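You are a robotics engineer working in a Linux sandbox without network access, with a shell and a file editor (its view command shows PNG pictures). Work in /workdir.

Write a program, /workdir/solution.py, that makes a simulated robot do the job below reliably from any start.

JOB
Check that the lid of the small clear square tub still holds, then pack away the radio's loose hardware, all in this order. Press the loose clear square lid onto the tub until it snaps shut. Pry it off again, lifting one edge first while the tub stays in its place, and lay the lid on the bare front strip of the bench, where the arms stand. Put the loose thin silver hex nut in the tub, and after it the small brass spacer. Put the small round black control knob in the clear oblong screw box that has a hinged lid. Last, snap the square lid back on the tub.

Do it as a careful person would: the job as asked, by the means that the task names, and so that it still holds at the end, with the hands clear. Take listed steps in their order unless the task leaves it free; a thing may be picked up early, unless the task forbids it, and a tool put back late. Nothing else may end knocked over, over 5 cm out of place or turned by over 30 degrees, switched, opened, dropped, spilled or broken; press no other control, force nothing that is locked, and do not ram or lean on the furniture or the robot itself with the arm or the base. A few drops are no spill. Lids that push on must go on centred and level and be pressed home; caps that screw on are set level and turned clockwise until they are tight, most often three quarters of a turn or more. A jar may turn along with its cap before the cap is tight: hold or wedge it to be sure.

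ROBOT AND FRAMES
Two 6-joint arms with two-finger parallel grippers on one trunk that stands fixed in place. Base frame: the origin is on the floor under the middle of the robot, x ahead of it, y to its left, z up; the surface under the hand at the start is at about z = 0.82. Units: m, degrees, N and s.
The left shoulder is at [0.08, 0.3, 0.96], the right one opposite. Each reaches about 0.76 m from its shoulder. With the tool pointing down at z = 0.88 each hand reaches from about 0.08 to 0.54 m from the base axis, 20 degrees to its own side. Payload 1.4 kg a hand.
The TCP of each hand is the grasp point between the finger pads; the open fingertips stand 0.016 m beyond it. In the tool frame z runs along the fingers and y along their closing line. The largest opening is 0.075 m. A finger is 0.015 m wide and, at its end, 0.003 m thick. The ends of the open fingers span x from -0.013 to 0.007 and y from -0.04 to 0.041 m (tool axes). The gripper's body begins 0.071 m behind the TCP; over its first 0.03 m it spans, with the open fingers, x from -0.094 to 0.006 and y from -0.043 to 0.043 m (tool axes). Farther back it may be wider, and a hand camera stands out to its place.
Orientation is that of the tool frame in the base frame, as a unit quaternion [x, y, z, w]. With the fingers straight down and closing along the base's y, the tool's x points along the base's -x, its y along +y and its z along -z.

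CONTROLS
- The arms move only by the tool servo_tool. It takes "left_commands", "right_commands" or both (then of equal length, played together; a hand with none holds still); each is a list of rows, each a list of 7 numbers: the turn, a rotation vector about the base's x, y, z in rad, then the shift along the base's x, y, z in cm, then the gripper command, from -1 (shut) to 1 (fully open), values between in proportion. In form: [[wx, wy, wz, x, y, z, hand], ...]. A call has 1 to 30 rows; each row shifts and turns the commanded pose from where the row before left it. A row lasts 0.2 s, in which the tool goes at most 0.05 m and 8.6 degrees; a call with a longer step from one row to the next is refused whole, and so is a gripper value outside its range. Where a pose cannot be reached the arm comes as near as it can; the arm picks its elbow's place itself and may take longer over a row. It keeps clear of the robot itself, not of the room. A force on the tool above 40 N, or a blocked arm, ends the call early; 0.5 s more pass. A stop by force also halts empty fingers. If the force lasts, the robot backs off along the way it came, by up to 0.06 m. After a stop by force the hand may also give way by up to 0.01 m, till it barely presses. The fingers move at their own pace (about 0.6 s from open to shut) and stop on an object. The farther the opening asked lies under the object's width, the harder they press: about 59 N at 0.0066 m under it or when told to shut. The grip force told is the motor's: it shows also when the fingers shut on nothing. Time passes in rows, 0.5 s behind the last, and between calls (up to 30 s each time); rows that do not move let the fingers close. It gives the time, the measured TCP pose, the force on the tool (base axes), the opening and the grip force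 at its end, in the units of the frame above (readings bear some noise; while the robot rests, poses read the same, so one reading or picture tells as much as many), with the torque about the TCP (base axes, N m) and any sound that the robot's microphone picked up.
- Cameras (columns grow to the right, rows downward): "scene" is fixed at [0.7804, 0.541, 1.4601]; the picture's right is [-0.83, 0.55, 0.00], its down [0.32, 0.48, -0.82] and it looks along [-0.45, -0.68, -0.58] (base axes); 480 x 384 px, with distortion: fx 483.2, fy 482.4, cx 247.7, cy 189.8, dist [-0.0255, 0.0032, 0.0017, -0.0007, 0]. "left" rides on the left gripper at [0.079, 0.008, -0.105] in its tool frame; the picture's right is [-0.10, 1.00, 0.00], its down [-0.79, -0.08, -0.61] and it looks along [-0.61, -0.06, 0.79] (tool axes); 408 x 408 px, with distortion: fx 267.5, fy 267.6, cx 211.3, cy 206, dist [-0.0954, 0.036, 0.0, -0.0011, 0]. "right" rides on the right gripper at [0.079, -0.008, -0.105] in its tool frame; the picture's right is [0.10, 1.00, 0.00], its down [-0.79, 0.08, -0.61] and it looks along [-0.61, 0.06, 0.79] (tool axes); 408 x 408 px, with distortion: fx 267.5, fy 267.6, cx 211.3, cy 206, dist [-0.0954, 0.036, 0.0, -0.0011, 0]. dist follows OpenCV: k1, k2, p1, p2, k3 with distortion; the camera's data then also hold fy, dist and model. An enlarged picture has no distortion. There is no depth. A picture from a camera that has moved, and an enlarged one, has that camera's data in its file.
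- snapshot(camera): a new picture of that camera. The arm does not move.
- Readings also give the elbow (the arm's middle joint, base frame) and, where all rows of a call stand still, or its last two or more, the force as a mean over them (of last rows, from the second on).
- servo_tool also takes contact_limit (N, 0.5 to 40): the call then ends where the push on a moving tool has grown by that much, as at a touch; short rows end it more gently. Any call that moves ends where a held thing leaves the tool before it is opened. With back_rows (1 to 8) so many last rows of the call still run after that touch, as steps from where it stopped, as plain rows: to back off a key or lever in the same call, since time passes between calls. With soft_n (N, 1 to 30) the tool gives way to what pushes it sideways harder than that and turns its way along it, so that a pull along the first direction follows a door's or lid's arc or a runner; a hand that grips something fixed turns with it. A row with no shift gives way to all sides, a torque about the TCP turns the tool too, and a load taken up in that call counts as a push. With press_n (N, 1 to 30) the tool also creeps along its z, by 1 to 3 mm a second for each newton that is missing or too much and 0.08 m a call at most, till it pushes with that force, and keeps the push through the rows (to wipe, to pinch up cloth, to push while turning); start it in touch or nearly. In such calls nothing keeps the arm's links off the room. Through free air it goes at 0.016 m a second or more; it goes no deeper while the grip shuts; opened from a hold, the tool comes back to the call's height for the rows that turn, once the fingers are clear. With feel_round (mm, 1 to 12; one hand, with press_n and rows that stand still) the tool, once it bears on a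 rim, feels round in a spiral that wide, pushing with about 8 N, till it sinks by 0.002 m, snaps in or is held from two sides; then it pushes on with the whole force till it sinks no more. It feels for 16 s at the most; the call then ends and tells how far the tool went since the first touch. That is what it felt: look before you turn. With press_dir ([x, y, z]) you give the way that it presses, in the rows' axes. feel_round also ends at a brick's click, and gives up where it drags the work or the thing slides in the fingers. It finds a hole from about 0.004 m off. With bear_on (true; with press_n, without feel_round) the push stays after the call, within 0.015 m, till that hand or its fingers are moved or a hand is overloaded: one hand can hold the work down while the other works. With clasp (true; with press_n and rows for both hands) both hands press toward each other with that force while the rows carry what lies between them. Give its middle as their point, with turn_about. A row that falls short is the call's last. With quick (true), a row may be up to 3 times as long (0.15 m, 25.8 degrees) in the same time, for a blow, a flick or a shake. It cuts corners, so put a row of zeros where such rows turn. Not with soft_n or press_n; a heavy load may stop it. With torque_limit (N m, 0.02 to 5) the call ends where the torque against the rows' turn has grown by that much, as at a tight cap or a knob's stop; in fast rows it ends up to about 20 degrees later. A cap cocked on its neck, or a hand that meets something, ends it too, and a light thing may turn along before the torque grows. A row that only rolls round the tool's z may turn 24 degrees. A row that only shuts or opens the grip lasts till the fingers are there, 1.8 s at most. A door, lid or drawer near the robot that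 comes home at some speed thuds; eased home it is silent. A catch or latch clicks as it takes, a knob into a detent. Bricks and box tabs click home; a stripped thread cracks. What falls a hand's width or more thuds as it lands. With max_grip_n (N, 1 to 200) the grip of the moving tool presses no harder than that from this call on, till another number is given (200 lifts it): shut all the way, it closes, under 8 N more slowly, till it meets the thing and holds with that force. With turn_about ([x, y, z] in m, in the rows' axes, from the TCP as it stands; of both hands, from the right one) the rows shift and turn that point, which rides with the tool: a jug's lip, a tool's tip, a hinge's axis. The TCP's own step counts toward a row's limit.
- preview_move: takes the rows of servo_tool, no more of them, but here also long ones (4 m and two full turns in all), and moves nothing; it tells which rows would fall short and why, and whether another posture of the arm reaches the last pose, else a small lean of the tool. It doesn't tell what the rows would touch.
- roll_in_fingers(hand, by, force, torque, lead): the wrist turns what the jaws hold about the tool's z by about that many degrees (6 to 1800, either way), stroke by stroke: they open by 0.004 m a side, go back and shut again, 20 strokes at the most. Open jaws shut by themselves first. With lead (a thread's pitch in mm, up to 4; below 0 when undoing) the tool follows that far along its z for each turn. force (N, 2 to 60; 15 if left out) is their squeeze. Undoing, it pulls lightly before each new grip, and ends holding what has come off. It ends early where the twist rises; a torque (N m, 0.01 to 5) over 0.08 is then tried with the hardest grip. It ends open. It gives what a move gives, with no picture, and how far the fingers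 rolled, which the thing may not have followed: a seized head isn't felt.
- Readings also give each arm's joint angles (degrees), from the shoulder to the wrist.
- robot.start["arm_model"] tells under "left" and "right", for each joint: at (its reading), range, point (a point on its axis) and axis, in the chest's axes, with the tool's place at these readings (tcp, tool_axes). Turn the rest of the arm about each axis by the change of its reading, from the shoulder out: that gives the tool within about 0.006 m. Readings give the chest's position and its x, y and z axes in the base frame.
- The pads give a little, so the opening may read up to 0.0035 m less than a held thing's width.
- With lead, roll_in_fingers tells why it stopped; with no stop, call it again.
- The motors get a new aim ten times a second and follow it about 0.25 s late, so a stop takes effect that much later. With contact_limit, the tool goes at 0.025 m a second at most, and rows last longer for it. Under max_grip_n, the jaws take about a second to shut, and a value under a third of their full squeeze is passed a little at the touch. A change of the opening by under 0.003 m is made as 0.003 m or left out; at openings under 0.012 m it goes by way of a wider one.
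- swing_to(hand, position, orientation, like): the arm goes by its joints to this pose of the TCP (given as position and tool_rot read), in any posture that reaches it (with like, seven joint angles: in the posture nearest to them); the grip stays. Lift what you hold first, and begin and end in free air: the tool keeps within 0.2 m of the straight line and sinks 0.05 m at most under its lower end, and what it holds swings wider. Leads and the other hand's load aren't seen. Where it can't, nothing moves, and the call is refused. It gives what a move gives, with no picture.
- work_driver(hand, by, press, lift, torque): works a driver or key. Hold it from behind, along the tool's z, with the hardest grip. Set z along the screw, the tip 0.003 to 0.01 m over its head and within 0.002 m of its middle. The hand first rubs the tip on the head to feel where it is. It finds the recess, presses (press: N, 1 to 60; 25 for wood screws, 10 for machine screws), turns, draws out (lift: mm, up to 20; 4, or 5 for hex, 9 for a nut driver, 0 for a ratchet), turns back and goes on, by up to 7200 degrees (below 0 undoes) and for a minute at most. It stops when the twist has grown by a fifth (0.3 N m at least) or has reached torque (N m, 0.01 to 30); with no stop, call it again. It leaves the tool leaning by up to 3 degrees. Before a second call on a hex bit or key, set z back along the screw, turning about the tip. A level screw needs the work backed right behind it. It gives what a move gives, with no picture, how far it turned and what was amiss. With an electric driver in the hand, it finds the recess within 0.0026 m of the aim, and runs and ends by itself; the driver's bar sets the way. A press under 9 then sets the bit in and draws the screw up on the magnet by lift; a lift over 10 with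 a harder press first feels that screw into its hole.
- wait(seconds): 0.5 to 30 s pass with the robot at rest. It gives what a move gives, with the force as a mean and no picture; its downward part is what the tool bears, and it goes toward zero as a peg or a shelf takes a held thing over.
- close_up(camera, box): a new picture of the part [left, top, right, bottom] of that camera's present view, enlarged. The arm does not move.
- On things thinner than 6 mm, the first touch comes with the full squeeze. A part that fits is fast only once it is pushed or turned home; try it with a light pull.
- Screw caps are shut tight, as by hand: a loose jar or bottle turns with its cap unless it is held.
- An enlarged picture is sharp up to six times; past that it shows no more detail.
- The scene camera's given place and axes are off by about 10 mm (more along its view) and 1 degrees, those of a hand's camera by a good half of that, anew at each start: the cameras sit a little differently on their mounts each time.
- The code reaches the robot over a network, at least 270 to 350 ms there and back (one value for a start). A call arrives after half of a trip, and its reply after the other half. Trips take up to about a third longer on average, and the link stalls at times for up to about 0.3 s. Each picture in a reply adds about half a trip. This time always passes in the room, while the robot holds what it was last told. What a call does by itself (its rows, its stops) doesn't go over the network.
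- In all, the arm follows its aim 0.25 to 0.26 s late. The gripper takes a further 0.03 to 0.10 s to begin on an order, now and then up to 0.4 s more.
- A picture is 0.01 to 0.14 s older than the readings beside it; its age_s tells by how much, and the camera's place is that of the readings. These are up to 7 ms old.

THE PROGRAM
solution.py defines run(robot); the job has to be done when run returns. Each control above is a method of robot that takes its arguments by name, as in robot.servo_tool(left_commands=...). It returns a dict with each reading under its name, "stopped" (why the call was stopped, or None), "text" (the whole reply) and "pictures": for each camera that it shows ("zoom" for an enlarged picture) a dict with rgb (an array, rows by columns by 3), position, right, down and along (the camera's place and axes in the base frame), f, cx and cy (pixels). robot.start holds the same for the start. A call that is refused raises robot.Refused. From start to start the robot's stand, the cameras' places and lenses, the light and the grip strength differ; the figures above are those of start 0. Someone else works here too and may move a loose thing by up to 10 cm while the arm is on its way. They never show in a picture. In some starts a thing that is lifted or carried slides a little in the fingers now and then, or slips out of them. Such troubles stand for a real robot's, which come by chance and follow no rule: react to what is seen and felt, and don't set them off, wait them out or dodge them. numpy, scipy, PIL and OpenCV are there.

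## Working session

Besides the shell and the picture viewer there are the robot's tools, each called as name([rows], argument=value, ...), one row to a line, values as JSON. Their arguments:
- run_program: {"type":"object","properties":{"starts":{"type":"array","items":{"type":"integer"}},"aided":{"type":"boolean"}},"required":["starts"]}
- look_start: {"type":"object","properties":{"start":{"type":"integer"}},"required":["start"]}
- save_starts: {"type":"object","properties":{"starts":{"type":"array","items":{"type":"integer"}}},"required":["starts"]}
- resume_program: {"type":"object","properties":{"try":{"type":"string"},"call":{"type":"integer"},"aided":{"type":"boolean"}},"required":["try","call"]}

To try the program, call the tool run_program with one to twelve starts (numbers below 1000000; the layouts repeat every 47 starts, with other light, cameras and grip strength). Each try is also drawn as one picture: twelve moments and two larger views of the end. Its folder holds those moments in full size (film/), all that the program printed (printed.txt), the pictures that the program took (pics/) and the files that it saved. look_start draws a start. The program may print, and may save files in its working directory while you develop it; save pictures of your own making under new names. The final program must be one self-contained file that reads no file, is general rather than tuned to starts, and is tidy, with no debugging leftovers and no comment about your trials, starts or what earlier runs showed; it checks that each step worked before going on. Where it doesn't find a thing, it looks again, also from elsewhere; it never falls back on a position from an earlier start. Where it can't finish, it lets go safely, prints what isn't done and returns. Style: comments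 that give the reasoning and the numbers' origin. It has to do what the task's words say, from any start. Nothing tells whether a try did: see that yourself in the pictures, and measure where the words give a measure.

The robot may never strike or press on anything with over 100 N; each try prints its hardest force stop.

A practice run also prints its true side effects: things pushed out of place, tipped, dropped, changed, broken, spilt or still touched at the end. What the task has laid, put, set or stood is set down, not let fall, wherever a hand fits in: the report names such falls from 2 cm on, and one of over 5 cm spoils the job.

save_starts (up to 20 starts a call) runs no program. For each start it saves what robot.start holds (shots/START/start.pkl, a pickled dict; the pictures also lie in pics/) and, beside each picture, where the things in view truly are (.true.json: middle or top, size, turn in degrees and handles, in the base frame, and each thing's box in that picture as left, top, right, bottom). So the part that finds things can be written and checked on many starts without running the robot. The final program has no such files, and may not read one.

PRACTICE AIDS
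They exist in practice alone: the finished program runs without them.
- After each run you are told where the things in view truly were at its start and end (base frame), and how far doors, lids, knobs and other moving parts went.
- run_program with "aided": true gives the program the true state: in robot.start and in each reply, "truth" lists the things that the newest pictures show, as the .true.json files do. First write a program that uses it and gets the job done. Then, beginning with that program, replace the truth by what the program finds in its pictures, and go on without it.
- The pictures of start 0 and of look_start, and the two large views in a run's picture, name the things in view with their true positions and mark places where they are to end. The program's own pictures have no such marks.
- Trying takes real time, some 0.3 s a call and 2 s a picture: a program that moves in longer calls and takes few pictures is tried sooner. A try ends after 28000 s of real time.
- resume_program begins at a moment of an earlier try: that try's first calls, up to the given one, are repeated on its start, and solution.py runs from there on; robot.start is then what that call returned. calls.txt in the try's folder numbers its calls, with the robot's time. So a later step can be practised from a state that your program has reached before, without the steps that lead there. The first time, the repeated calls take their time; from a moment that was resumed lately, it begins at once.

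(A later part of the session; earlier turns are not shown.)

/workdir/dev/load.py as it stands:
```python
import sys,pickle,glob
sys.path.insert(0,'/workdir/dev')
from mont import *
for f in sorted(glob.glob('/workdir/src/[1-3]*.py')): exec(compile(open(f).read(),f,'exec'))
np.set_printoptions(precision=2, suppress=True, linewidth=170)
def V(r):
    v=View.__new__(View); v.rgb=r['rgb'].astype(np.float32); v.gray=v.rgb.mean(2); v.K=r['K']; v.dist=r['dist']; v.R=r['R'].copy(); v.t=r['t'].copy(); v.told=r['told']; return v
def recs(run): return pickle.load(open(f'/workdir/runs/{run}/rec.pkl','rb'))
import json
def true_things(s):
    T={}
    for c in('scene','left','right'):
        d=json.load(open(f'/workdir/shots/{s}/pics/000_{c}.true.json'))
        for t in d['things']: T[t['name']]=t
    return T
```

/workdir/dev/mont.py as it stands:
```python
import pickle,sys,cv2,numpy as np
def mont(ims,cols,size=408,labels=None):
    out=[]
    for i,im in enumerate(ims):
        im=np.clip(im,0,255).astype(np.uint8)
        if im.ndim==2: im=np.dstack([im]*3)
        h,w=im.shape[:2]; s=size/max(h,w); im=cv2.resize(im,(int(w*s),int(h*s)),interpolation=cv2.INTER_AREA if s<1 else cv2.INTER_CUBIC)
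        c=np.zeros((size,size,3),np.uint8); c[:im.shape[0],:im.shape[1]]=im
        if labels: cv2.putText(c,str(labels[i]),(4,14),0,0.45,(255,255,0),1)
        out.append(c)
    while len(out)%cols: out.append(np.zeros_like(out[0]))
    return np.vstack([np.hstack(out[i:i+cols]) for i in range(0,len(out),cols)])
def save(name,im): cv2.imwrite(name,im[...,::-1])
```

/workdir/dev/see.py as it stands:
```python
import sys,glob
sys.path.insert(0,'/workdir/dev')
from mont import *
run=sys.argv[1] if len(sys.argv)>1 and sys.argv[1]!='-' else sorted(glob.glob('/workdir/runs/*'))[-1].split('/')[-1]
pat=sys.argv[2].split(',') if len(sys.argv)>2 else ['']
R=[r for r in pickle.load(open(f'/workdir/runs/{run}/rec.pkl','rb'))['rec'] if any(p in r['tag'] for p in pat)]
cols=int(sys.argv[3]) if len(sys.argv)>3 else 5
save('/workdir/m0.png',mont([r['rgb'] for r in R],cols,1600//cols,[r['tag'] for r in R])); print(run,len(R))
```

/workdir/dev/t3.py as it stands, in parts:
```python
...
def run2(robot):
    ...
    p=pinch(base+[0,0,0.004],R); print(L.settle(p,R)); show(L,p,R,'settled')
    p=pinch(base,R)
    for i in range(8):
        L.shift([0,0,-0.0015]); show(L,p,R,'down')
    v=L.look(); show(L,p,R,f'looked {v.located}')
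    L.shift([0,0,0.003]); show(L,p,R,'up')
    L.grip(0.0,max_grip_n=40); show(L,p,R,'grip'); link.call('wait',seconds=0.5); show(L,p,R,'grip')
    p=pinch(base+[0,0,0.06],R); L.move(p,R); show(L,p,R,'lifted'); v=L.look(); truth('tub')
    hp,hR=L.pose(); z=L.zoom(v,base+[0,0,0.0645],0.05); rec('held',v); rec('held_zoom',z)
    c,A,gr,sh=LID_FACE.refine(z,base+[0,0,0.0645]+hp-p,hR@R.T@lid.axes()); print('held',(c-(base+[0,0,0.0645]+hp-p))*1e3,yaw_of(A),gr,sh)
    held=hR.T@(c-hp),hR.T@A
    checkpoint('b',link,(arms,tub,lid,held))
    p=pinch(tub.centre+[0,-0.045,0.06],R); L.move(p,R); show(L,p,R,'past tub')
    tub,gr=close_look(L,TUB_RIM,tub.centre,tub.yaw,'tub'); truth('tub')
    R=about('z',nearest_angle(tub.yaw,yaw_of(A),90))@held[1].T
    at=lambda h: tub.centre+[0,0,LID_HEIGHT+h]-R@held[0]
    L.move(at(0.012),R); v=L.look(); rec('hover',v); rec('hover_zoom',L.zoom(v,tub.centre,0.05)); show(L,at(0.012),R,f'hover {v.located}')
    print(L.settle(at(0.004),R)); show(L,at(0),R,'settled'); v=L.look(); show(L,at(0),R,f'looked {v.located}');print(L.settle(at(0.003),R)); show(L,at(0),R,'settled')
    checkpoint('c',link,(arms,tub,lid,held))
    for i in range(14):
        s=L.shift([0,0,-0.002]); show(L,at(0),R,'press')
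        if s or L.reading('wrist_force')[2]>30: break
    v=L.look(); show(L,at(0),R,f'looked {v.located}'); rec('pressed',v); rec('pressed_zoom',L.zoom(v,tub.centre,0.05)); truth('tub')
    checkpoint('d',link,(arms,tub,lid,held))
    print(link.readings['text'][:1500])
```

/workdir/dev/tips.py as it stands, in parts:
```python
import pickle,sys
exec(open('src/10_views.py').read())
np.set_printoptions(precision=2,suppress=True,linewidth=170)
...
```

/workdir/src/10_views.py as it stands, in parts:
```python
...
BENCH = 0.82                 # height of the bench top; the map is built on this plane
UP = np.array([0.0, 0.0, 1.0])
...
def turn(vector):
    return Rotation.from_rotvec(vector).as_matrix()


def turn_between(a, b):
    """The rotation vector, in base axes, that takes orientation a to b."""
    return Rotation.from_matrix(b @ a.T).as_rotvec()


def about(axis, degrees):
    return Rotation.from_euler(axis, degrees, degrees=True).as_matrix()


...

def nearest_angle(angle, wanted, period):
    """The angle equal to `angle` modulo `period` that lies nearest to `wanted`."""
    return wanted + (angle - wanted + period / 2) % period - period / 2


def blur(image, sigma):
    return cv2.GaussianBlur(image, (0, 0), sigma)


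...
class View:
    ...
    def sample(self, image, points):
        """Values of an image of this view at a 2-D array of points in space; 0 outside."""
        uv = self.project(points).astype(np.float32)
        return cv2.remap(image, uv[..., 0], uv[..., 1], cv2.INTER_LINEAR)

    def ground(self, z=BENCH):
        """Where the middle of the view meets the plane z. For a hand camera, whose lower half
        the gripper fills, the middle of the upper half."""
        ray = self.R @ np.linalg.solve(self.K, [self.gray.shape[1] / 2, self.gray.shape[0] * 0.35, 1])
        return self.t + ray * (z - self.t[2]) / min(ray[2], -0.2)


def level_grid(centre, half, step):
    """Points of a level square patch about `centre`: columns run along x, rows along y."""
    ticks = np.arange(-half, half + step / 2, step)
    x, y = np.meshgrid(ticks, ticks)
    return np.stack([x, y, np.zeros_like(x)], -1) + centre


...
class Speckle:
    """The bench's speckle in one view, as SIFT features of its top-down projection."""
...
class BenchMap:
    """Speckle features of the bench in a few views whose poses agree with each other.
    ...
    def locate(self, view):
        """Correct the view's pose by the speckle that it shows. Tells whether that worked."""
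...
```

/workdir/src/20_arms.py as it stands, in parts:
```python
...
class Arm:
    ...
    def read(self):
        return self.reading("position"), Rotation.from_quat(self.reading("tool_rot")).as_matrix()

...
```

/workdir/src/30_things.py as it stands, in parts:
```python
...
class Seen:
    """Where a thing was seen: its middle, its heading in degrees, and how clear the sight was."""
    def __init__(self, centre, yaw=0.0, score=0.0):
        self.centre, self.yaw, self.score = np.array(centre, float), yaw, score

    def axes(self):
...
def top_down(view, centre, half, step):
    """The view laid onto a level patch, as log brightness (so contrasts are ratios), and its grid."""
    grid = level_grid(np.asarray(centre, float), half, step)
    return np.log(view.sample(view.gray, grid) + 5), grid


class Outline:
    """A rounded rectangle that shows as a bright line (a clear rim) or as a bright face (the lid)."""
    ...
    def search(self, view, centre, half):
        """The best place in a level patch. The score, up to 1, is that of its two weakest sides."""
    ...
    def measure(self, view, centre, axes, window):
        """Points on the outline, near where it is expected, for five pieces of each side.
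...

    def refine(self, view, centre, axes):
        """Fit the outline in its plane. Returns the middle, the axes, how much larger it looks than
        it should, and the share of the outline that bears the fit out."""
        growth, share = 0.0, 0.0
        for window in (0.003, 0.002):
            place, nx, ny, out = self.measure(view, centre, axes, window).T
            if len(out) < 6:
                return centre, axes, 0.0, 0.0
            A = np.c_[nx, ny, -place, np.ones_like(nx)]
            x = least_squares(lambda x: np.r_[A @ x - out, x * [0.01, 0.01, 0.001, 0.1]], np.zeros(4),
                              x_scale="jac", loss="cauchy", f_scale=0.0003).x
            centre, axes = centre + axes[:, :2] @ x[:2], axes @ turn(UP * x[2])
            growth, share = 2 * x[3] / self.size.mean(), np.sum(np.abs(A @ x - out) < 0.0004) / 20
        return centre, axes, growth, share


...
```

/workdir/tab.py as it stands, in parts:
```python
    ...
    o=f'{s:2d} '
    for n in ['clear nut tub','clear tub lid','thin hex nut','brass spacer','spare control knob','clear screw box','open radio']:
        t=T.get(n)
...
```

View /workdir/m1.png

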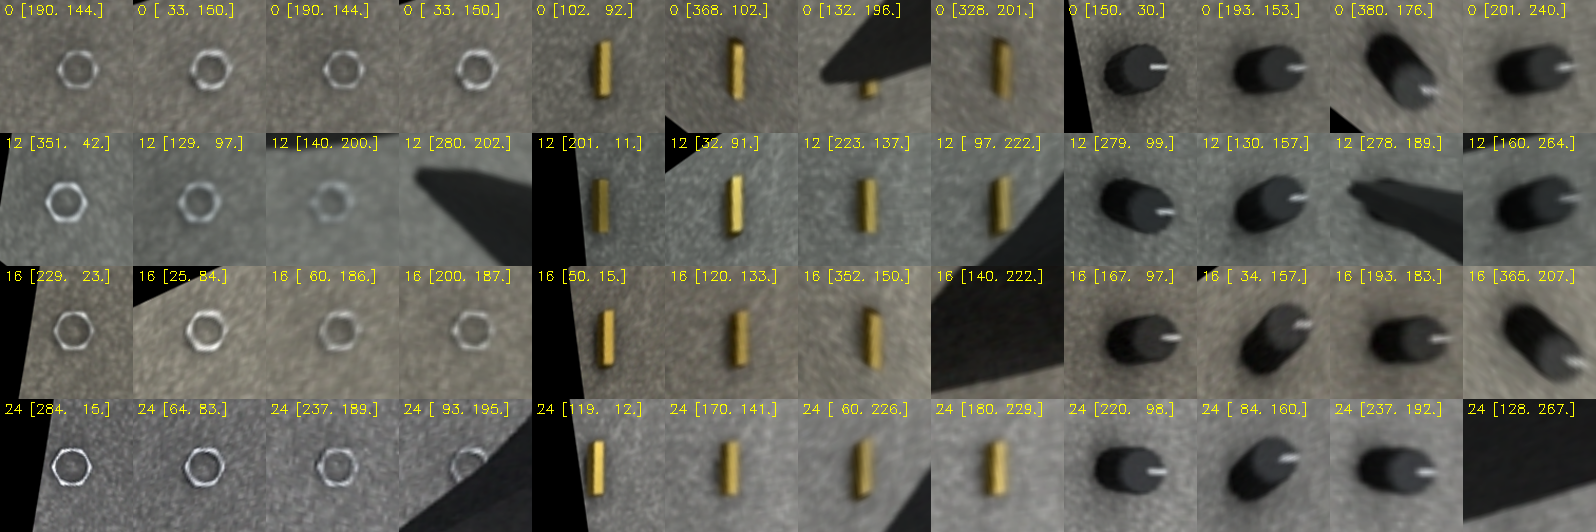

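```bash
cd /workdir; python3 - <<'E'
exec(open('dev/load.py').read())
d=recs('011_start12')
ims=[];lab=[]
for r in d['rec']:
    if r['tag'] in('survey','scene','scene_bench'): ims.append(r['rgb']);lab.append(r['tag']+str((r['t']*100).round()))
save('m0.png',mont(ims,4,400,lab))
E
cat dev/t2.py dev/t1.py
```

```text
def run(robot):
    link=Link(robot); bench=BenchMap(); a=Arm('right',link,bench)
    p0=np.array([.42,-.08,.90]); R=tool_axes(0,20)
    a.move(p0,R,by_joints=True)
    for gain,share in ((0.7,0.7),(1.0,0.5),(0.6,1.0),(1.0,1.0)):
        rng=np.random.default_rng(0); out=[]
        for trial in range(9):
            p=p0+rng.normal(size=3)*0.003
            a.move(p+[0,0,0.02],R); a.move(p,R,pace=0.007); e=a.miss(p,R)[:3]*1e3
            ok=a.settle(p,R,gain=gain,share=share); out.append((a.count,bool(ok)))
            if gain==0.7: print(e)
        print(gain,share,out)
def run(robot):
    link=TLink(robot); bench=BenchMap(); arms=[Arm(n,link,bench) for n in ('left','right')]
    T={t['name']:t for t in robot.start['truth']}
    tub=np.array(T['clear nut tub']['centre']); off=tub-[.42,-.04,.832]
    views=[];info=[]
    for a in arms:
        for i,(x,y,z,lean) in enumerate([(.36,.26,.95,0),(.34,.12,.95,0),(.42,.11,.95,12),(.50,.12,.95,25),(.48,.26,.95,15)]):
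            p=np.array([x,y*a.side,z]);R=tool_axes(0,lean); a.move(p,R,pace=0.03,by_joints=True); show(a,p,R)
            if i==0: a.calibrate_camera(); print('cam',a.camera[1]*1e3)
            v=a.snapshot(); views.append(v); info.append((a,a.joints(),*a.read()))
    t0=time.time(); bench.build(views); print('build',time.time()-t0,len(bench.frames))
    for v,(a,q,p,R) in zip(views,info): a.learn(v,q,p,R); rec('survey',v,arm=a.name,q=q,read=(p,R),camera=a.camera)
    L,Rr=arms
    def visit(a,tag,X,yaw,lean,rad,h=0.045):
        R=tool_axes(yaw,lean); p=np.array(X)+[0,0,h]; p[:2]+=about('z',yaw)[:2,0]*0.012
        a.move(p+[0,0,0.03],R,pace=0.03,by_joints=True); show(a,p+[0,0,0.03],R,tag+' arrive')
        v=a.look(); show(a,p+[0,0,0.03],R,f'  looked {v.located}'); rec(tag+'_far',v,arm=a.name,q=a.joints(),read=a.read(),camera=a.camera)
        a.move(p,R); show(a,p,R,'  moved'); v=a.look(); show(a,p,R,f'  looked {v.located}')
        rec(tag,v,arm=a.name,q=a.joints(),read=a.read(),camera=a.camera); rec(tag+'_zoom',a.zoom(v,np.array(X),rad))
        a.move(p+[0,0,0.03],R)
    visit(Rr,'nut',off+[.445,-.22,.821],0,10,0.025)
    visit(Rr,'tub',off+[.42,-.04,.844],0,20,0.05)
    Rr.move(np.array([.36,-.3,.95]),tool_axes(),pace=0.03,by_joints=True)
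    visit(L,'knob',off+[.54,.14,.834],-20,28,0.025)
    visit(L,'spacer',off+[.465,.08,.823],-90,10,0.025)
    visit(L,'lid',off+[.35,.08,.824],0,15,0.05)
    visit(L,'tub',off+[.42,-.04,.844],-90,25,0.05)
    L.move(np.array([.36,.3,.95]),tool_axes(),pace=0.03,by_joints=True)
    sc=View(link.call('snapshot',camera='scene')['pictures']['scene']); rec('scene',sc)
    for tag,X,r in (('bench',off+[.43,0,.82],.1),('box',off+[.72,-.014,.835],.07),('radio',off+[.64,-.03,.84],.13)):
        rec('scene_'+tag,zoom(link,'scene',sc,X,r))
    dump(off=off,model=robot.start['arm_model'])
```

View /workdir/m0.png

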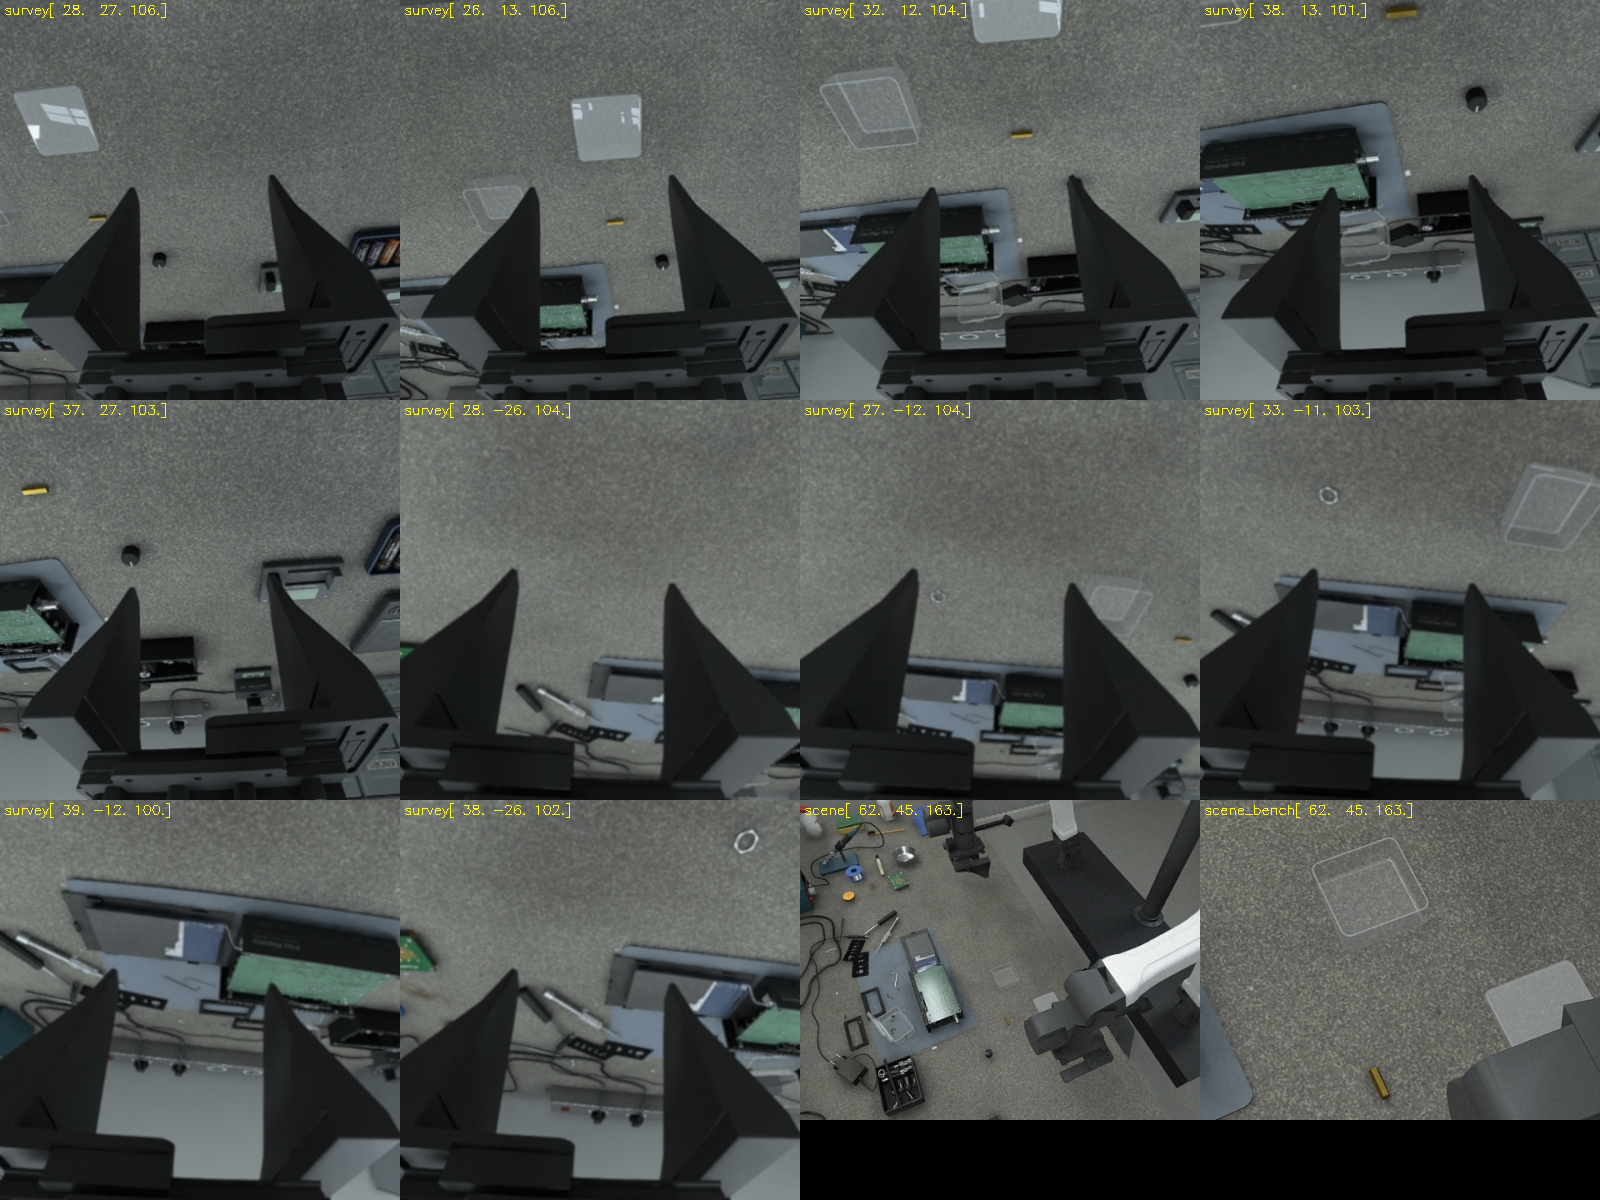

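```bash
cd /workdir; cat > src/31_parts.py <<'E'


def find_nut(view, centre, half):
    """The nut shows as a bright ring, 13.6 mm across, brighter than what lies in and around it."""
    step = 0.0003
    top, grid = top_down(view, centre, half + 0.01, step)
    top, sectors = blur(top, 1.2), []
    for angle in np.radians(np.arange(0, 360, 15)):
        inner, ring, outer = (np.roll(top, np.round(-radius / step * np.array([np.sin(angle), np.cos(angle)]))
                                      .astype(int), (0, 1)) for radius in (0.005, 0.0068, 0.009))
        sectors.append(np.clip((ring - np.maximum(inner, outer)) / 0.1, -1, 1))
    _, score, _, place = cv2.minMaxLoc(blur(np.mean(sectors, axis=0), 1))
    centre = grid[place[1], place[0]]
    # Along a circle through its six corners, the brightness rises and falls six times.
    angles = np.radians(np.arange(360))
    circles = np.array([0.0072, 0.0075, 0.0078])[:, None, None] * np.c_[np.cos(angles), np.sin(angles), 0 * angles]
    corner = np.angle(view.sample(view.gray, centre + circles).mean(axis=0) @ np.exp(6j * angles)) / 6
    return Seen(centre, np.degrees(corner), score)


def blobs(mask, grid, areas):
    """The convex outlines (x, y in m) of a mask's patches that have an area in the given range."""
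    step = grid[0, 1, 0] - grid[0, 0, 0]
    contours, _ = cv2.findContours(mask.astype(np.uint8), cv2.RETR_EXTERNAL, cv2.CHAIN_APPROX_SIMPLE)
    return [(grid[0, 0, :2] + cv2.convexHull(contour)[:, 0] * step).astype(np.float32)
            for contour in contours if areas[0] < cv2.contourArea(contour) * step ** 2 < areas[1]]


def overlap(a, b):
    """The share of two convex outlines' joint area that both cover."""
    both = cv2.intersectConvexConvex(np.float32(a * 1e3), np.float32(b * 1e3))[0] * 1e-6
    return both / (cv2.contourArea(a) + cv2.contourArea(b) - both)


def cylinder_outline(view, centre, axis, length, radius):
    """The outline that a cylinder has in a view, laid onto the level plane through its middle."""
    across = np.linalg.svd(np.array([axis]))[2][1:]
    angles = np.radians(np.arange(0, 360, 20))
    ring = radius * np.c_[np.cos(angles), np.sin(angles)] @ across
    rays = centre - view.t + np.r_[ring + axis * length / 2, ring - axis * length / 2]
    return cv2.convexHull(np.float32((view.t + rays * (centre[2] - view.t[2]) / rays[:, 2:])[:, :2]))[:, 0]


def best_cylinder(view, outlines, height, length, radius, upright):
    """The outline that is most like a cylinder's; its score is the overlap."""
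    best = Seen(np.zeros(3))
    for outline in outlines:
        middle, sides, yaw = cv2.minAreaRect(outline * 1e3)
        centre = np.array([middle[0] / 1e3, middle[1] / 1e3, height])
        for yaw in [0] if upright else (yaw + 90 * (sides[1] > sides[0]) + np.arange(-12, 13, 3)):
            axis = UP if upright else about("z", yaw)[:, 0]
            score = overlap(outline, cylinder_outline(view, centre, axis, length, radius))
            if score > best.score:
                best = Seen(centre, yaw, score)
    return best


def find_spacer(view, centre, half):
    """The spacer is a rod, 20 by 6 mm, far yellower than the bench in any light."""
    grid = level_grid(centre, half + 0.012, 0.0003)
    red, green, blue = np.log(blur(view.sample(view.rgb, grid), 1) + 5).transpose(2, 0, 1)
    yellow = (red + green) / 2 - blue
    yellow -= np.median(yellow[blue > np.log(6)]) if blue.max() > np.log(6) else 0
    return best_cylinder(view, blobs(yellow > 0.3, grid, (6e-5, 4e-4)), centre[2], 0.02, 0.003, upright=False)


def find_knob(view, centre, half):
    """The knob is a drum, 17 mm wide and 14 mm high, under half as bright as the bench about it."""
    top, grid = top_down(view, centre, half + 0.03, 0.0005)
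    around = cv2.medianBlur(np.uint8(top * 40), 121) / 40
    return best_cylinder(view, blobs(blur(top, 1) < around - 0.55, grid, (1.8e-4, 1.2e-3)),
                         centre[2], 0.014, 0.0085, upright=True)
E
cat > dev/det.py <<'E'
exec(open('/workdir/dev/load.py').read())
import time
for s in (0,12,16,24):
    d=recs(f'011_start{s}'); T=true_things(s)
    for name,z,f in(('thin hex nut',.822,find_nut),('brass spacer',.823,find_spacer),('spare control knob',.827,find_knob)):
        c=np.array(T[name]['centre']); out=[]; false=0; t0=time.time()
        for r in d['rec']:
            if r['tag'].startswith('scene'): continue
            v=V(r)
            if r['tag'].endswith('zoom'):
                if r['tag'][:3] not in name: continue
                S=f(v,np.r_[c[:2],z],0.02)
            else: S=f(v,v.ground(z),0.14)
            e=(S.centre-c)[:2]*1e3
            if np.hypot(*e)<12: out.append(f"{r['tag'][-4:]} {S.score:.2f}({e[0]:.1f},{e[1]:.1f},{S.yaw:.0f})")
            elif S.score>false: false=S.score; fw=S.centre
        print(s,name,'false %.2f'%false,fw if false else '','t %.1f'%(time.time()-t0),' '.join(out))
E
python3 dev/det.py
```

```text
0 thin hex nut false 0.37 [ 0.57 -0.17  0.82] t 3.5 rvey 0.92(4.6,1.1,1) _far 0.96(4.5,1.3,0) nut 0.96(4.6,1.3,1) zoom 0.95(4.5,1.5,1)
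0 brass spacer false 0.64 [0.5  0.4  0.82] t 1.7 rvey 0.89(1.9,0.7,90) rvey 0.83(2.1,0.7,90) rvey 0.91(2.1,1.7,90) _far 0.90(2.2,1.5,90) tub 0.89(1.8,1.4,90) _far 0.92(2.0,1.0,91) acer 0.93(2.1,1.0,90) zoom 0.96(2.2,0.7,90) _far 0.92(2.1,0.9,91) lid 0.85(1.9,1.0,90)
0 spare control knob false 0.71 [0.55 0.24 0.83] t 1.1 rvey 0.87(0.6,2.0,0) rvey 0.88(0.8,1.7,0) rvey 0.90(1.5,1.6,0) _far 0.89(1.3,1.6,0) knob 0.88(1.5,1.5,0) zoom 0.87(2.7,1.3,0) _far 0.68(0.3,0.8,0)
12 thin hex nut false 0.31 [ 0.41 -0.03  0.82] t 3.6 rvey 0.80(0.4,0.8,-1) rvey 0.97(0.2,0.8,-1) rvey 0.98(0.1,1.2,0) _far 0.89(0.1,1.1,0) nut 0.97(-0.0,1.2,-1) zoom 0.95(0.0,1.2,-0) _far 0.53(0.1,0.0,2) tub 0.57(-0.0,0.5,2)
12 brass spacer false 0.00  t 1.9 rvey 0.88(1.8,2.2,90) rvey 0.88(1.8,2.2,90) rvey 0.94(1.7,2.5,90) rvey 0.96(1.1,2.5,90) rvey 0.92(1.4,1.8,90) _far 0.86(1.2,2.7,90) tub 0.85(1.3,2.5,87) _far 0.91(1.0,2.3,90) knob 0.42(1.0,6.8,93) _far 0.94(1.4,2.1,90) acer 0.92(1.3,2.2,90) zoom 0.96(1.6,2.1,90) _far 0.91(1.6,2.4,90) lid 0.89(1.4,2.3,90)
12 spare control knob false 0.72 [ 0.71 -0.22  0.83] t 1.0 rvey 0.72(-0.8,3.2,0) rvey 0.90(1.6,2.4,0) rvey 0.89(1.3,2.5,0) _far 0.90(1.6,2.4,0) knob 0.88(2.1,2.2,0) zoom 0.89(3.0,2.0,0) _far 0.47(-5.5,0.2,0)
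16 thin hex nut false 0.33 [ 0.49 -0.17  0.82] t 3.2 rvey 0.90(3.7,-0.6,1) rvey 0.96(2.9,-0.8,-1) _far 0.96(3.1,-0.9,1) nut 0.98(3.0,-0.8,1) zoom 0.96(3.0,-0.3,0)
16 brass spacer false 0.68 [0.55 0.41 0.82] t 1.8 rvey 0.91(3.4,2.4,90) rvey 0.89(3.1,1.9,90) rvey 0.71(3.5,0.2,90) _far 0.89(3.0,2.8,90) tub 0.90(3.2,2.7,90) knob 0.91(3.1,2.2,90) _far 0.93(3.1,2.1,90) acer 0.95(3.1,2.4,90) zoom 0.93(3.2,2.3,90) _far 0.91(3.2,2.4,90) lid 0.92(3.1,2.7,90)
16 spare control knob false 0.66 [0.6  0.24 0.83] t 0.9 rvey 0.49(-4.1,3.6,0) rvey 0.88(3.1,3.3,0) rvey 0.91(3.1,3.2,0) _far 0.88(3.7,3.0,0) knob 0.86(4.0,2.8,0) zoom 0.88(5.0,2.9,0) _far 0.69(1.4,2.3,0)
24 thin hex nut false 0.39 [ 0.44 -0.06  0.82] t 3.1 rvey 0.94(2.5,0.7,0) rvey 0.32(2.3,0.7,9) rvey 0.95(2.1,0.5,-1) rvey 0.95(2.0,0.6,1) _far 0.90(2.1,0.7,0) nut 0.93(1.9,0.7,1) zoom 0.94(2.1,0.9,1) _far 0.36(1.7,0.0,2) tub 0.34(1.8,-0.2,5)
24 brass spacer false 0.00  t 1.7 rvey 0.90(0.0,1.0,90) rvey 0.90(-0.3,1.1,90) rvey 0.89(-0.8,0.9,90) _far 0.91(-0.6,1.4,90) tub 0.92(-0.5,1.5,90) _far 0.93(-0.5,0.8,90) acer 0.89(-0.5,1.0,90) zoom 0.93(-0.4,0.8,90) _far 0.91(-0.3,1.1,90) lid 0.89(-0.5,1.1,90)
24 spare control knob false 0.67 [ 0.63 -0.34  0.83] t 1.0 rvey 0.86(-1.6,1.5,0) rvey 0.89(-1.5,1.8,0) rvey 0.88(-1.5,2.1,0) _far 0.89(-1.0,1.7,0) knob 0.87(-0.6,1.6,0) zoom 0.85(0.5,1.4,0) _far 0.70(-1.7,1.2,0)
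```

```bash
cd /workdir; cat > dev/carve.py <<'E'
exec(open('/workdir/dev/load.py').read())
import time
from scipy import ndimage
def open_ground(view):
    """Mask of the pixels that surely show bench or mat"""
    red, green, blue = np.log(blur(view.rgb, 0.7) + 5).transpose(2, 0, 1)
    light = (red + green + blue) / 3
    level = np.percentile(light, 70)
    green = green - (red + blue) / 2
    ground = (light > level - 0.65) & (green < np.median(green) + 0.12)
    ground = cv2.morphologyEx(ground.astype(np.uint8), cv2.MORPH_OPEN, np.ones((5, 5)))
    _, labels, stats, _ = cv2.connectedComponentsWithStats(ground, connectivity=4)
    return (labels == 1 + np.argmax(stats[1:, cv2.CC_STAT_AREA])).astype(np.float32)
ims=[];lab=[]
for s in (0,12,16,24):
    d=recs(f'011_start{s}'); T=true_things(s); off=d['off']
    views=[V(r) for r in d['rec'] if r['tag']=='survey']
    B=BenchMap(); B.frames=[Speckle(v) for v in views]
    sb=[V(r) for r in d['rec'] if r['tag']=='scene_bench'][0]; print(B.locate(sb))
    sc=[V(r) for r in d['rec'] if r['tag'] in('scene','scene_radio')]
    for v in sc: v.R,v.t=sb.R,sb.t
    H=np.zeros((301,301)); 
    masks=[open_ground(v) for v in views+sc]
    for h in np.arange(4,49,4):
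        grid=level_grid(np.array([.55,0,BENCH+h/1e3]),.3,.002)
        free=np.max([v.sample(m,grid) for v,m in zip(views+sc,masks)],axis=0)>.5
        H[~free]=h
    im=np.dstack([H*5]*3).astype(np.uint8)
    def rect(x0,x1,y0,y1,col): cv2.rectangle(im,(int((x0+off[0]-.25)/.002),int((y0+off[1]+.3)/.002)),(int((x1+off[0]-.25)/.002),int((y1+off[1]+.3)/.002)),col,1)
    rect(.5625,.6575,-.135,.032,(255,0,0)); rect(.70,.745,-.05,.025,(0,255,0))
    ims+=[im]+[v.rgb*(.4+.6*m[...,None])+[60,0,0]*(1-m[...,None]) for v,m in list(zip(views+sc,masks))[3:4]+list(zip(sc,masks[-2:]))]
save('m0.png',mont(ims,4,400))
E
python3 dev/carve.py
```

```text
True
True
True
True
```

View /workdir/m0.png

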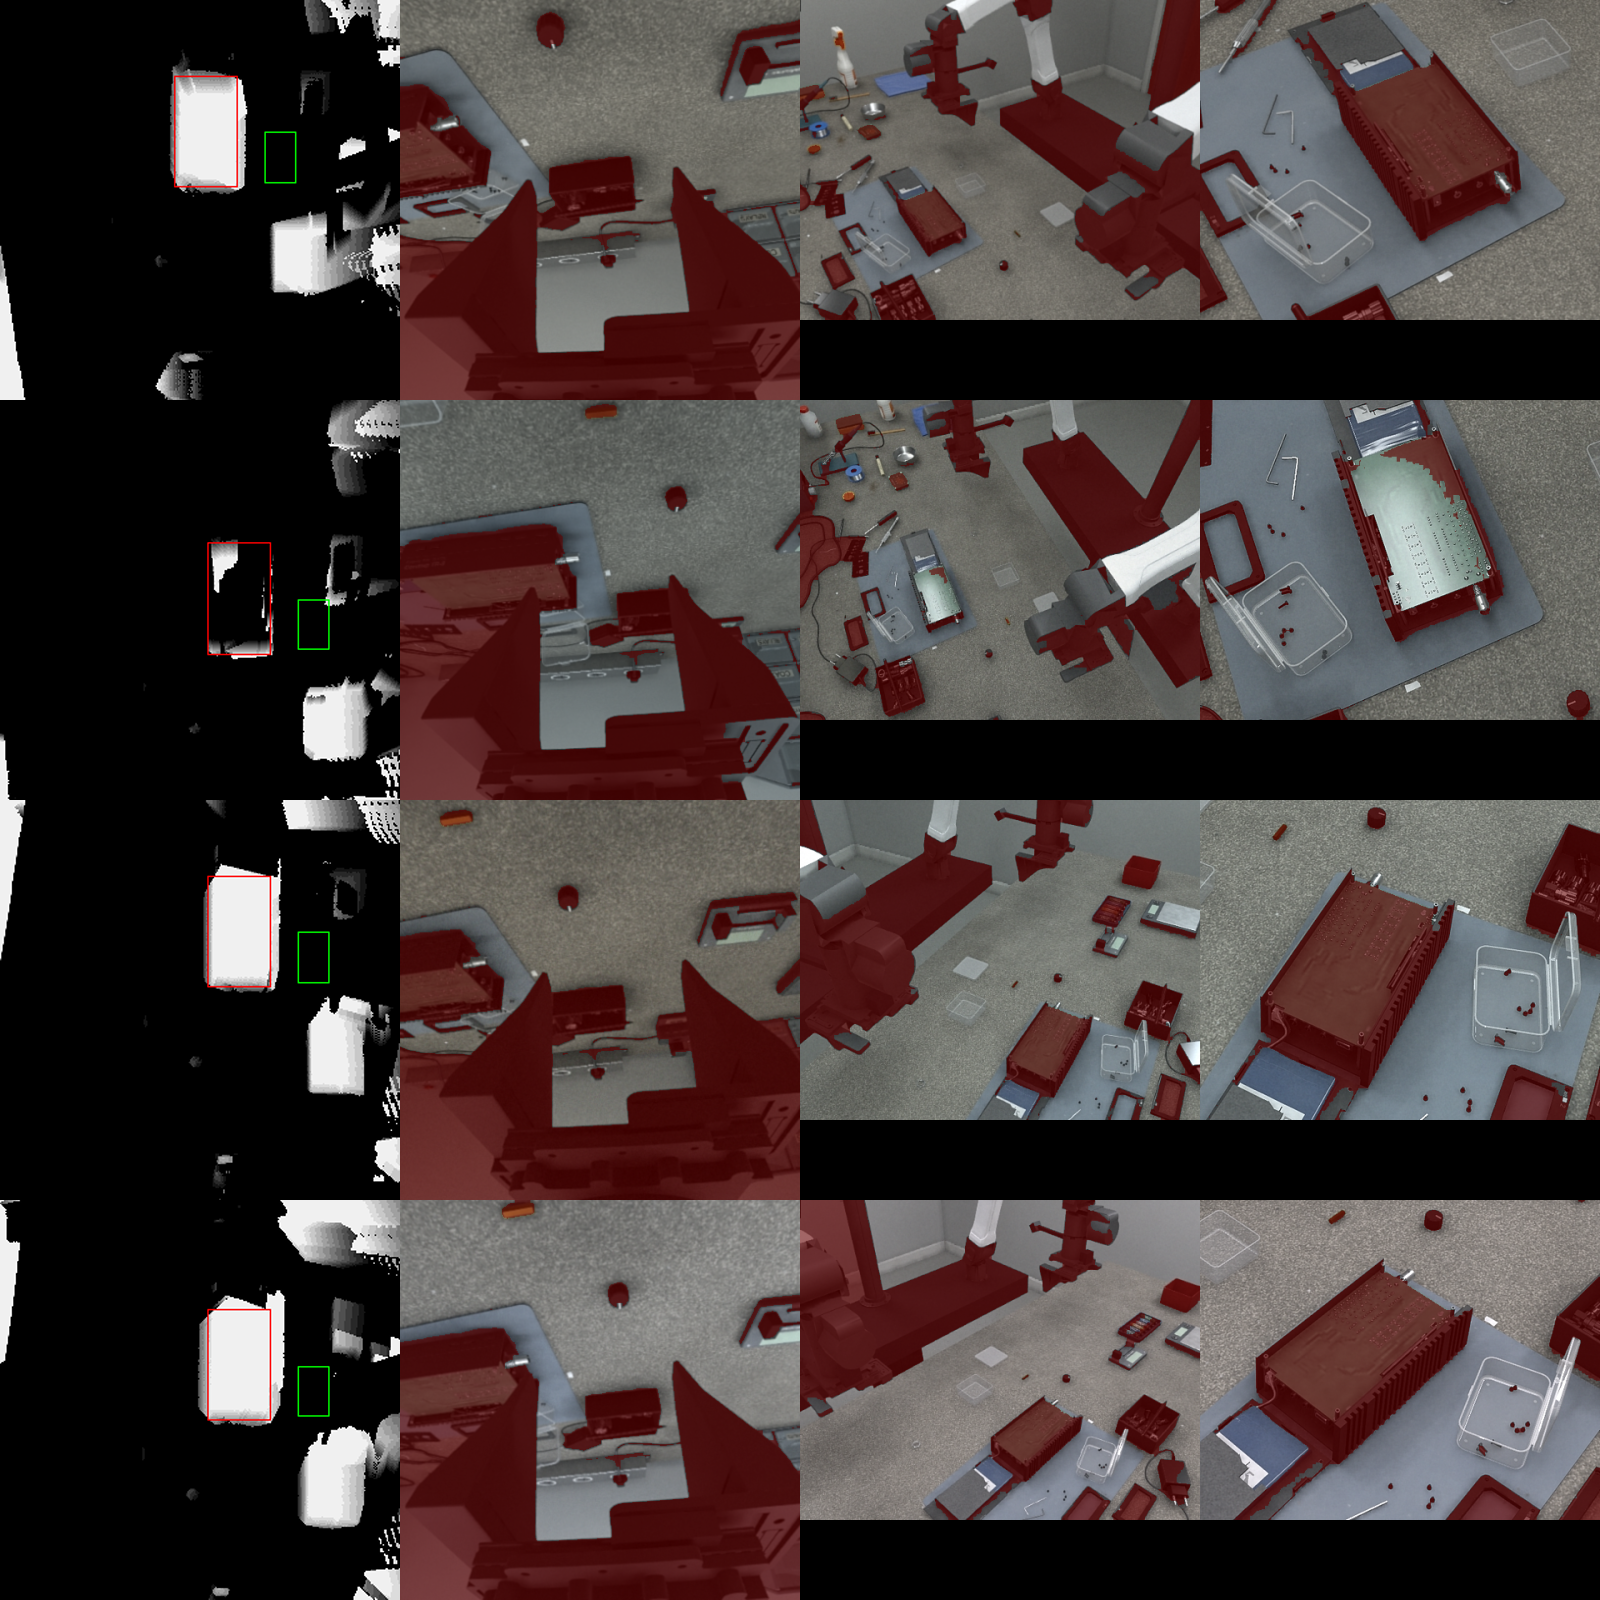

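```bash
cd /workdir; python3 - <<'E'
s=open('src/30_things.py').read()
a=s.index('    def refine(self'); 
s=s[:a]+'''    def fit(self, view, centre, axes, level=True):
        """Fit the outline in space; its known size gives its distance. Returns its middle, its axes
        and the share of the outline that bears the fit out."""
        share = 0.0
        for window in (0.003, 0.002, 0.0012):
            found = self.measure(view, centre, axes, window)
            if len(found) < 8:
                return centre, axes, 0.0
            place, normal, out = found[:, 0], found[:, 1:3], found[:, 3]
            points = normal * self.size / 2 + place[:, None] * normal[:, ::-1] * [-1, 1]
            # A point that stands above the plane shows farther from the camera's foot.
            eye = (view.t - centre) @ axes
            lift = np.sum((points - eye[:2]) * normal, axis=1) / eye[2]
            A = np.c_[normal, lift, lift * points[:, 1], -lift * points[:, 0], -place]
            stay = np.r_[0.01, 0.01, 0.03, np.full(2, 1.0 if level else 0.001), 0.001]
            x = least_squares(lambda x: np.r_[A @ x - out, x * stay], np.zeros(6),
                              x_scale="jac", loss="cauchy", f_scale=0.0003).x
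            centre, axes = centre + axes @ x[:3], axes @ turn(x[3:] * [not level, not level, 1])
            share = np.sum(np.abs(A @ x - out) < 0.0004) / 20
        return centre, axes, share

    def find(self, view, centre, half):
        """Search and fit. The place is put on the searched plane; `rise` tells how far above that
        plane the outline lies by its size."""
        rough = self.search(view, centre, half)
        middle, axes, share = self.fit(view, rough.centre, rough.axes())
        ray = middle - view.t
        seen = Seen(view.t + ray * (centre[2] - view.t[2]) / ray[2], heading(axes[:, 0]),
                    np.sqrt(max(rough.score, 0) * share))
        seen.rise = middle - seen.centre
        return seen


TUB_HEIGHT, LID_HEIGHT, BOX_HEIGHT = 0.024, 0.0045, 0.026
TUB_RIM = Outline((0.0589, 0.0589), line=True)       # the middle of the 1 mm wall
LID_FACE = Outline((0.0618, 0.0618), line=False)     # the milky top; the skirt is 63 mm wide
BOX_RIM = Outline((0.080, 0.056), line=True)
'''
s=s.replace("self.centre, self.yaw, self.score = np.array(centre, float), yaw, score","self.centre, self.yaw, self.score = np.array(centre, float), yaw, score\n        self.rise = np.zeros(3)")
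open('src/30_things.py','w').write(s)
s=open('src/10_views.py').read()
s=s.replace('''def nearest_angle(''','''def heading(vector):
    return np.degrees(np.arctan2(vector[1], vector[0]))


def nearest_angle(''')
open('src/10_views.py','w').write(s)
E
cat > dev/fit.py <<'E'
exec(open('/workdir/dev/load.py').read())
import time
for s in (0,12,16,24):
    d=recs(f'011_start{s}'); T=true_things(s)
    for name,z,O in(('clear nut tub',.844,TUB_RIM),('clear tub lid',.8245,LID_FACE)):
        c=np.array(T[name]['centre']); out=[]; false=0; t0=time.time()
        for r in d['rec']:
            v=V(r)
            if r['tag'] in(name[-3:]+'_zoom',): S=O.find(v,np.r_[c[:2],z],0.1 if s==0 else .02)
            elif r['tag']=='survey': S=O.find(v,v.ground(z),0.13)
            else: continue
            e=(S.centre-c)[:2]*1e3
            if np.hypot(*e)<12: out.append(f"{r['tag'][-4:]} {S.score:.2f}({e[0]:.1f},{e[1]:.1f}, g {S.rise[2]/(v.t[2]-z)*100:.2f})")
            elif S.score>false: false=S.score; fw=S.centre
        print(s,name,'false %.2f'%false,fw if false else '','t %.1f'%(time.time()-t0),' '.join(out))
d=recs('012_start24')
for r in d['rec']:
    if r['tag'] in('held_zoom','hover_zoom','pressed_zoom'):
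        v=V(r); t=r['truth']['clear tub lid']; c=np.array(t['centre'])+[0,0,.002]
        for dz in (0,.002,-.002):
            m,A,sh=LID_FACE.fit(v,c+[0,0,dz],np.eye(3),level=False); print(r['tag'],'lid',c*1e3,t['yaw'],t['tilt'],'->',m*1e3,np.degrees(turn_between(np.eye(3),A)),sh)
        if r['tag']!='held_zoom':
            c=np.array(r['truth']['clear nut tub']['centre'])+[0,0,.012]; S=TUB_RIM.find(v,c,.01); print('   tub',c*1e3,S.centre*1e3,S.yaw,S.score,S.rise*1e3)
E
python3 dev/fit.py; python3 dev/see.py 012_start24 zoom 4
```

```text
0 clear nut tub false 0.26 [ 0.43 -0.16  0.84] t 8.1 rvey 0.84(3.0,0.9, g -0.42) rvey 0.38(2.8,0.9, g -0.14) zoom 1.00(3.3,0.9, g 0.24)
012_start24 6Traceback (most recent call last):
  File "/workdir/dev/fit.py", line 6, in <module>
    c=np.array(T[name]['centre']); out=[]; false=0; t0=time.time()
               ~^^^^^^
KeyError: 'clear tub lid'
```

View /workdir/m0.png

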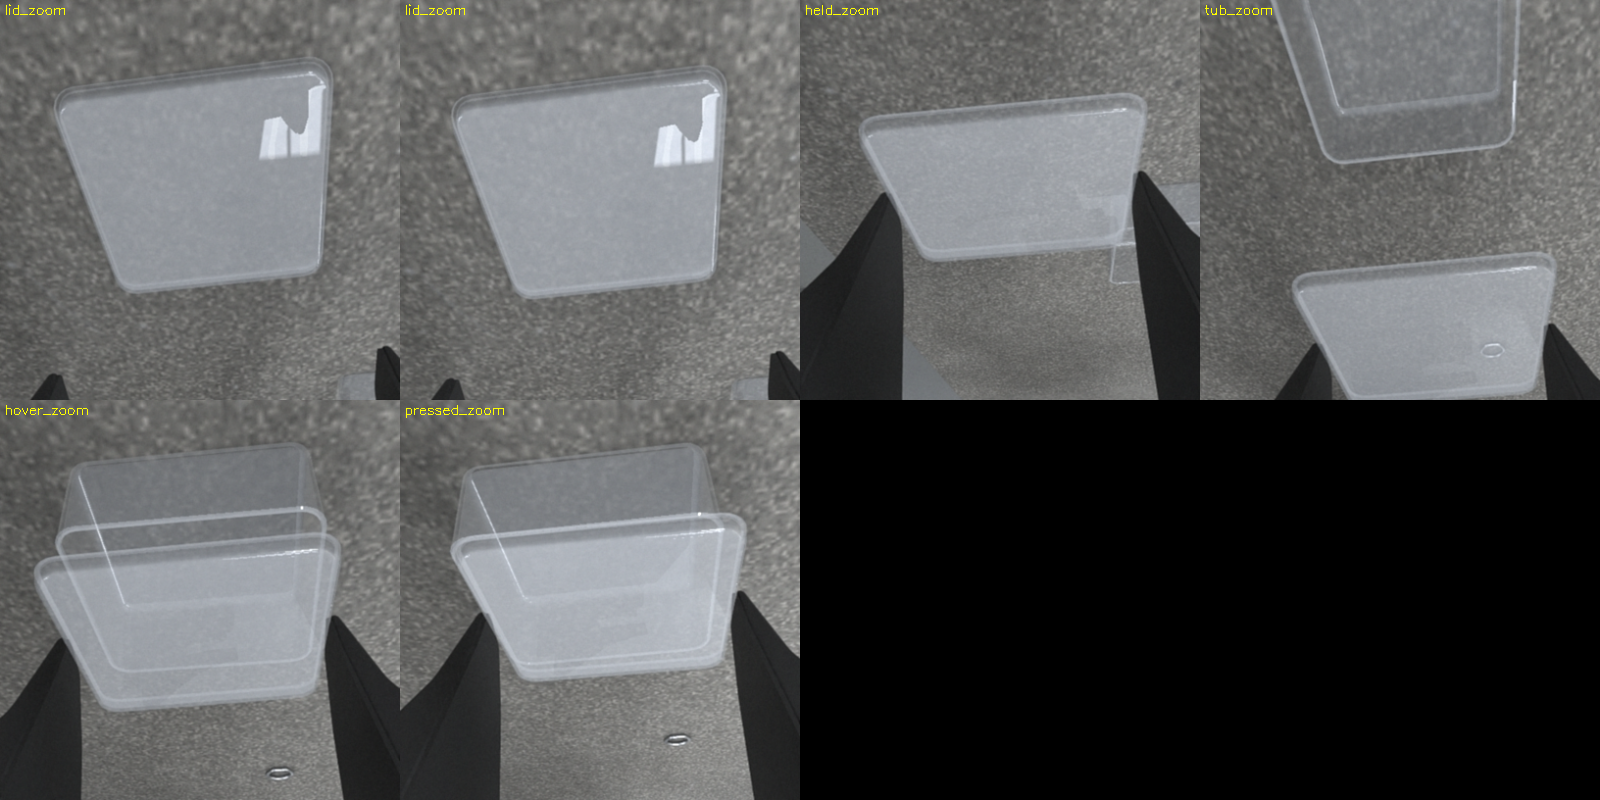

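```bash
cd /workdir; python3 - <<'E'
s=open('dev/load.py').read()
s=s.replace("    return T\n","""    off=np.array(T['clear nut tub']['centre'])-[.42,-.04,.832]
    for k,c in (('clear tub lid',[.35,.08,.822]),('thin hex nut',[.445,-.22,.821])): T.setdefault(k,dict(centre=list(off+c)))
    return T
""")
open('dev/load.py','w').write(s)
E
python3 dev/fit.py
```

```text
0 clear nut tub false 0.26 [ 0.43 -0.16  0.84] t 7.9 rvey 0.84(3.0,0.9, g -0.42) rvey 0.38(2.8,0.9, g -0.14) zoom 1.00(3.3,0.9, g 0.24)
0 clear tub lid false 0.81 [0.5  0.38 0.82] t 7.0 rvey 0.97(2.1,0.7, g -0.50) rvey 0.51(2.1,-10.8, g -0.81) zoom 1.00(2.0,0.6, g 0.23)
12 clear nut tub false 0.17 [ 0.36 -0.01  0.84] t 6.5 rvey 0.99(0.7,2.1, g 0.32) rvey 0.66(0.7,1.7, g 0.08) zoom 1.00(0.8,2.1, g 0.68) zoom 1.00(0.7,1.8, g 0.65)
12 clear tub lid false 0.58 [ 0.61 -0.11  0.82] t 6.5 rvey 1.00(0.7,3.3, g -0.27) rvey 1.00(0.6,2.9, g 0.21) zoom 1.00(0.8,3.3, g 0.76)
16 clear nut tub false 0.12 [ 0.58 -0.21  0.84] t 7.0 rvey 0.72(3.1,1.5, g 0.72) rvey 0.90(2.8,1.2, g 1.25) zoom 1.00(3.0,1.4, g 1.48) zoom 1.00(2.7,1.0, g 1.29)
16 clear tub lid false 0.84 [0.56 0.39 0.82] t 6.7 rvey 0.97(1.7,2.8, g 0.48) rvey 0.74(1.7,2.4, g 0.52) zoom 1.00(1.8,2.7, g 1.43)
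24 clear nut tub false 0.16 [ 0.49 -0.33  0.84] t 6.9 rvey 0.14(0.5,0.8, g 0.49) rvey 0.39(0.5,0.6, g -0.25) rvey 1.00(0.5,0.6, g 0.11) zoom 1.00(0.6,0.9, g 0.42) zoom 1.00(0.5,0.6, g 0.19)
24 clear tub lid false 0.66 [0.6  0.31 0.82] t 6.9 rvey 0.97(-0.7,0.8, g 0.15) zoom 1.00(-0.6,0.7, g 0.31)
held_zoom lid [353.  80. 884.] -91.0 0 -> [352.96  80.34 883.95] [-0.06  0.01 -0.03] 0.85
held_zoom lid [353.  80. 884.] -91.0 0 -> [352.96  79.58 885.04] [-3.44 -1.93  1.83] 0.7
held_zoom lid [353.  80. 884.] -91.0 0 -> [352.99  83.89 883.83] [-1.44 -0.    0.01] 0.95
hover_zoom lid [419. -38. 858.] -91.0 2 -> [419.7  -36.8  858.35] [0.92 1.07 0.03] 0.95
hover_zoom lid [419. -38. 858.] -91.0 2 -> [419.7  -37.37 859.1 ] [-1.45 -0.34  1.32] 0.65
hover_zoom lid [419. -38. 858.] -91.0 2 -> [419.7  -36.74 858.39] [0.94 1.05 0.03] 0.95
   tub [420. -40. 844.] [420.24 -39.05 844.  ] 0.36242592409153973 0.779672326683755 [-0.02 -0.19 -0.15]
pressed_zoom lid [423. -42. 849.] -90.0 1 -> [422.69 -40.25 848.63] [-1.07 -0.74  0.58] 0.95
pressed_zoom lid [423. -42. 849.] -90.0 1 -> [422.68 -40.82 849.27] [-3.21 -2.    1.77] 0.7
pressed_zoom lid [423. -42. 849.] -90.0 1 -> [422.69 -40.25 848.63] [-1.07 -0.72  0.57] 0.95
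   tub [420. -41. 844.] [420.37 -39.01 844.  ] 0.26834493924745517 0.6255322550340426 [-0.13 -1.76 -1.17]
```

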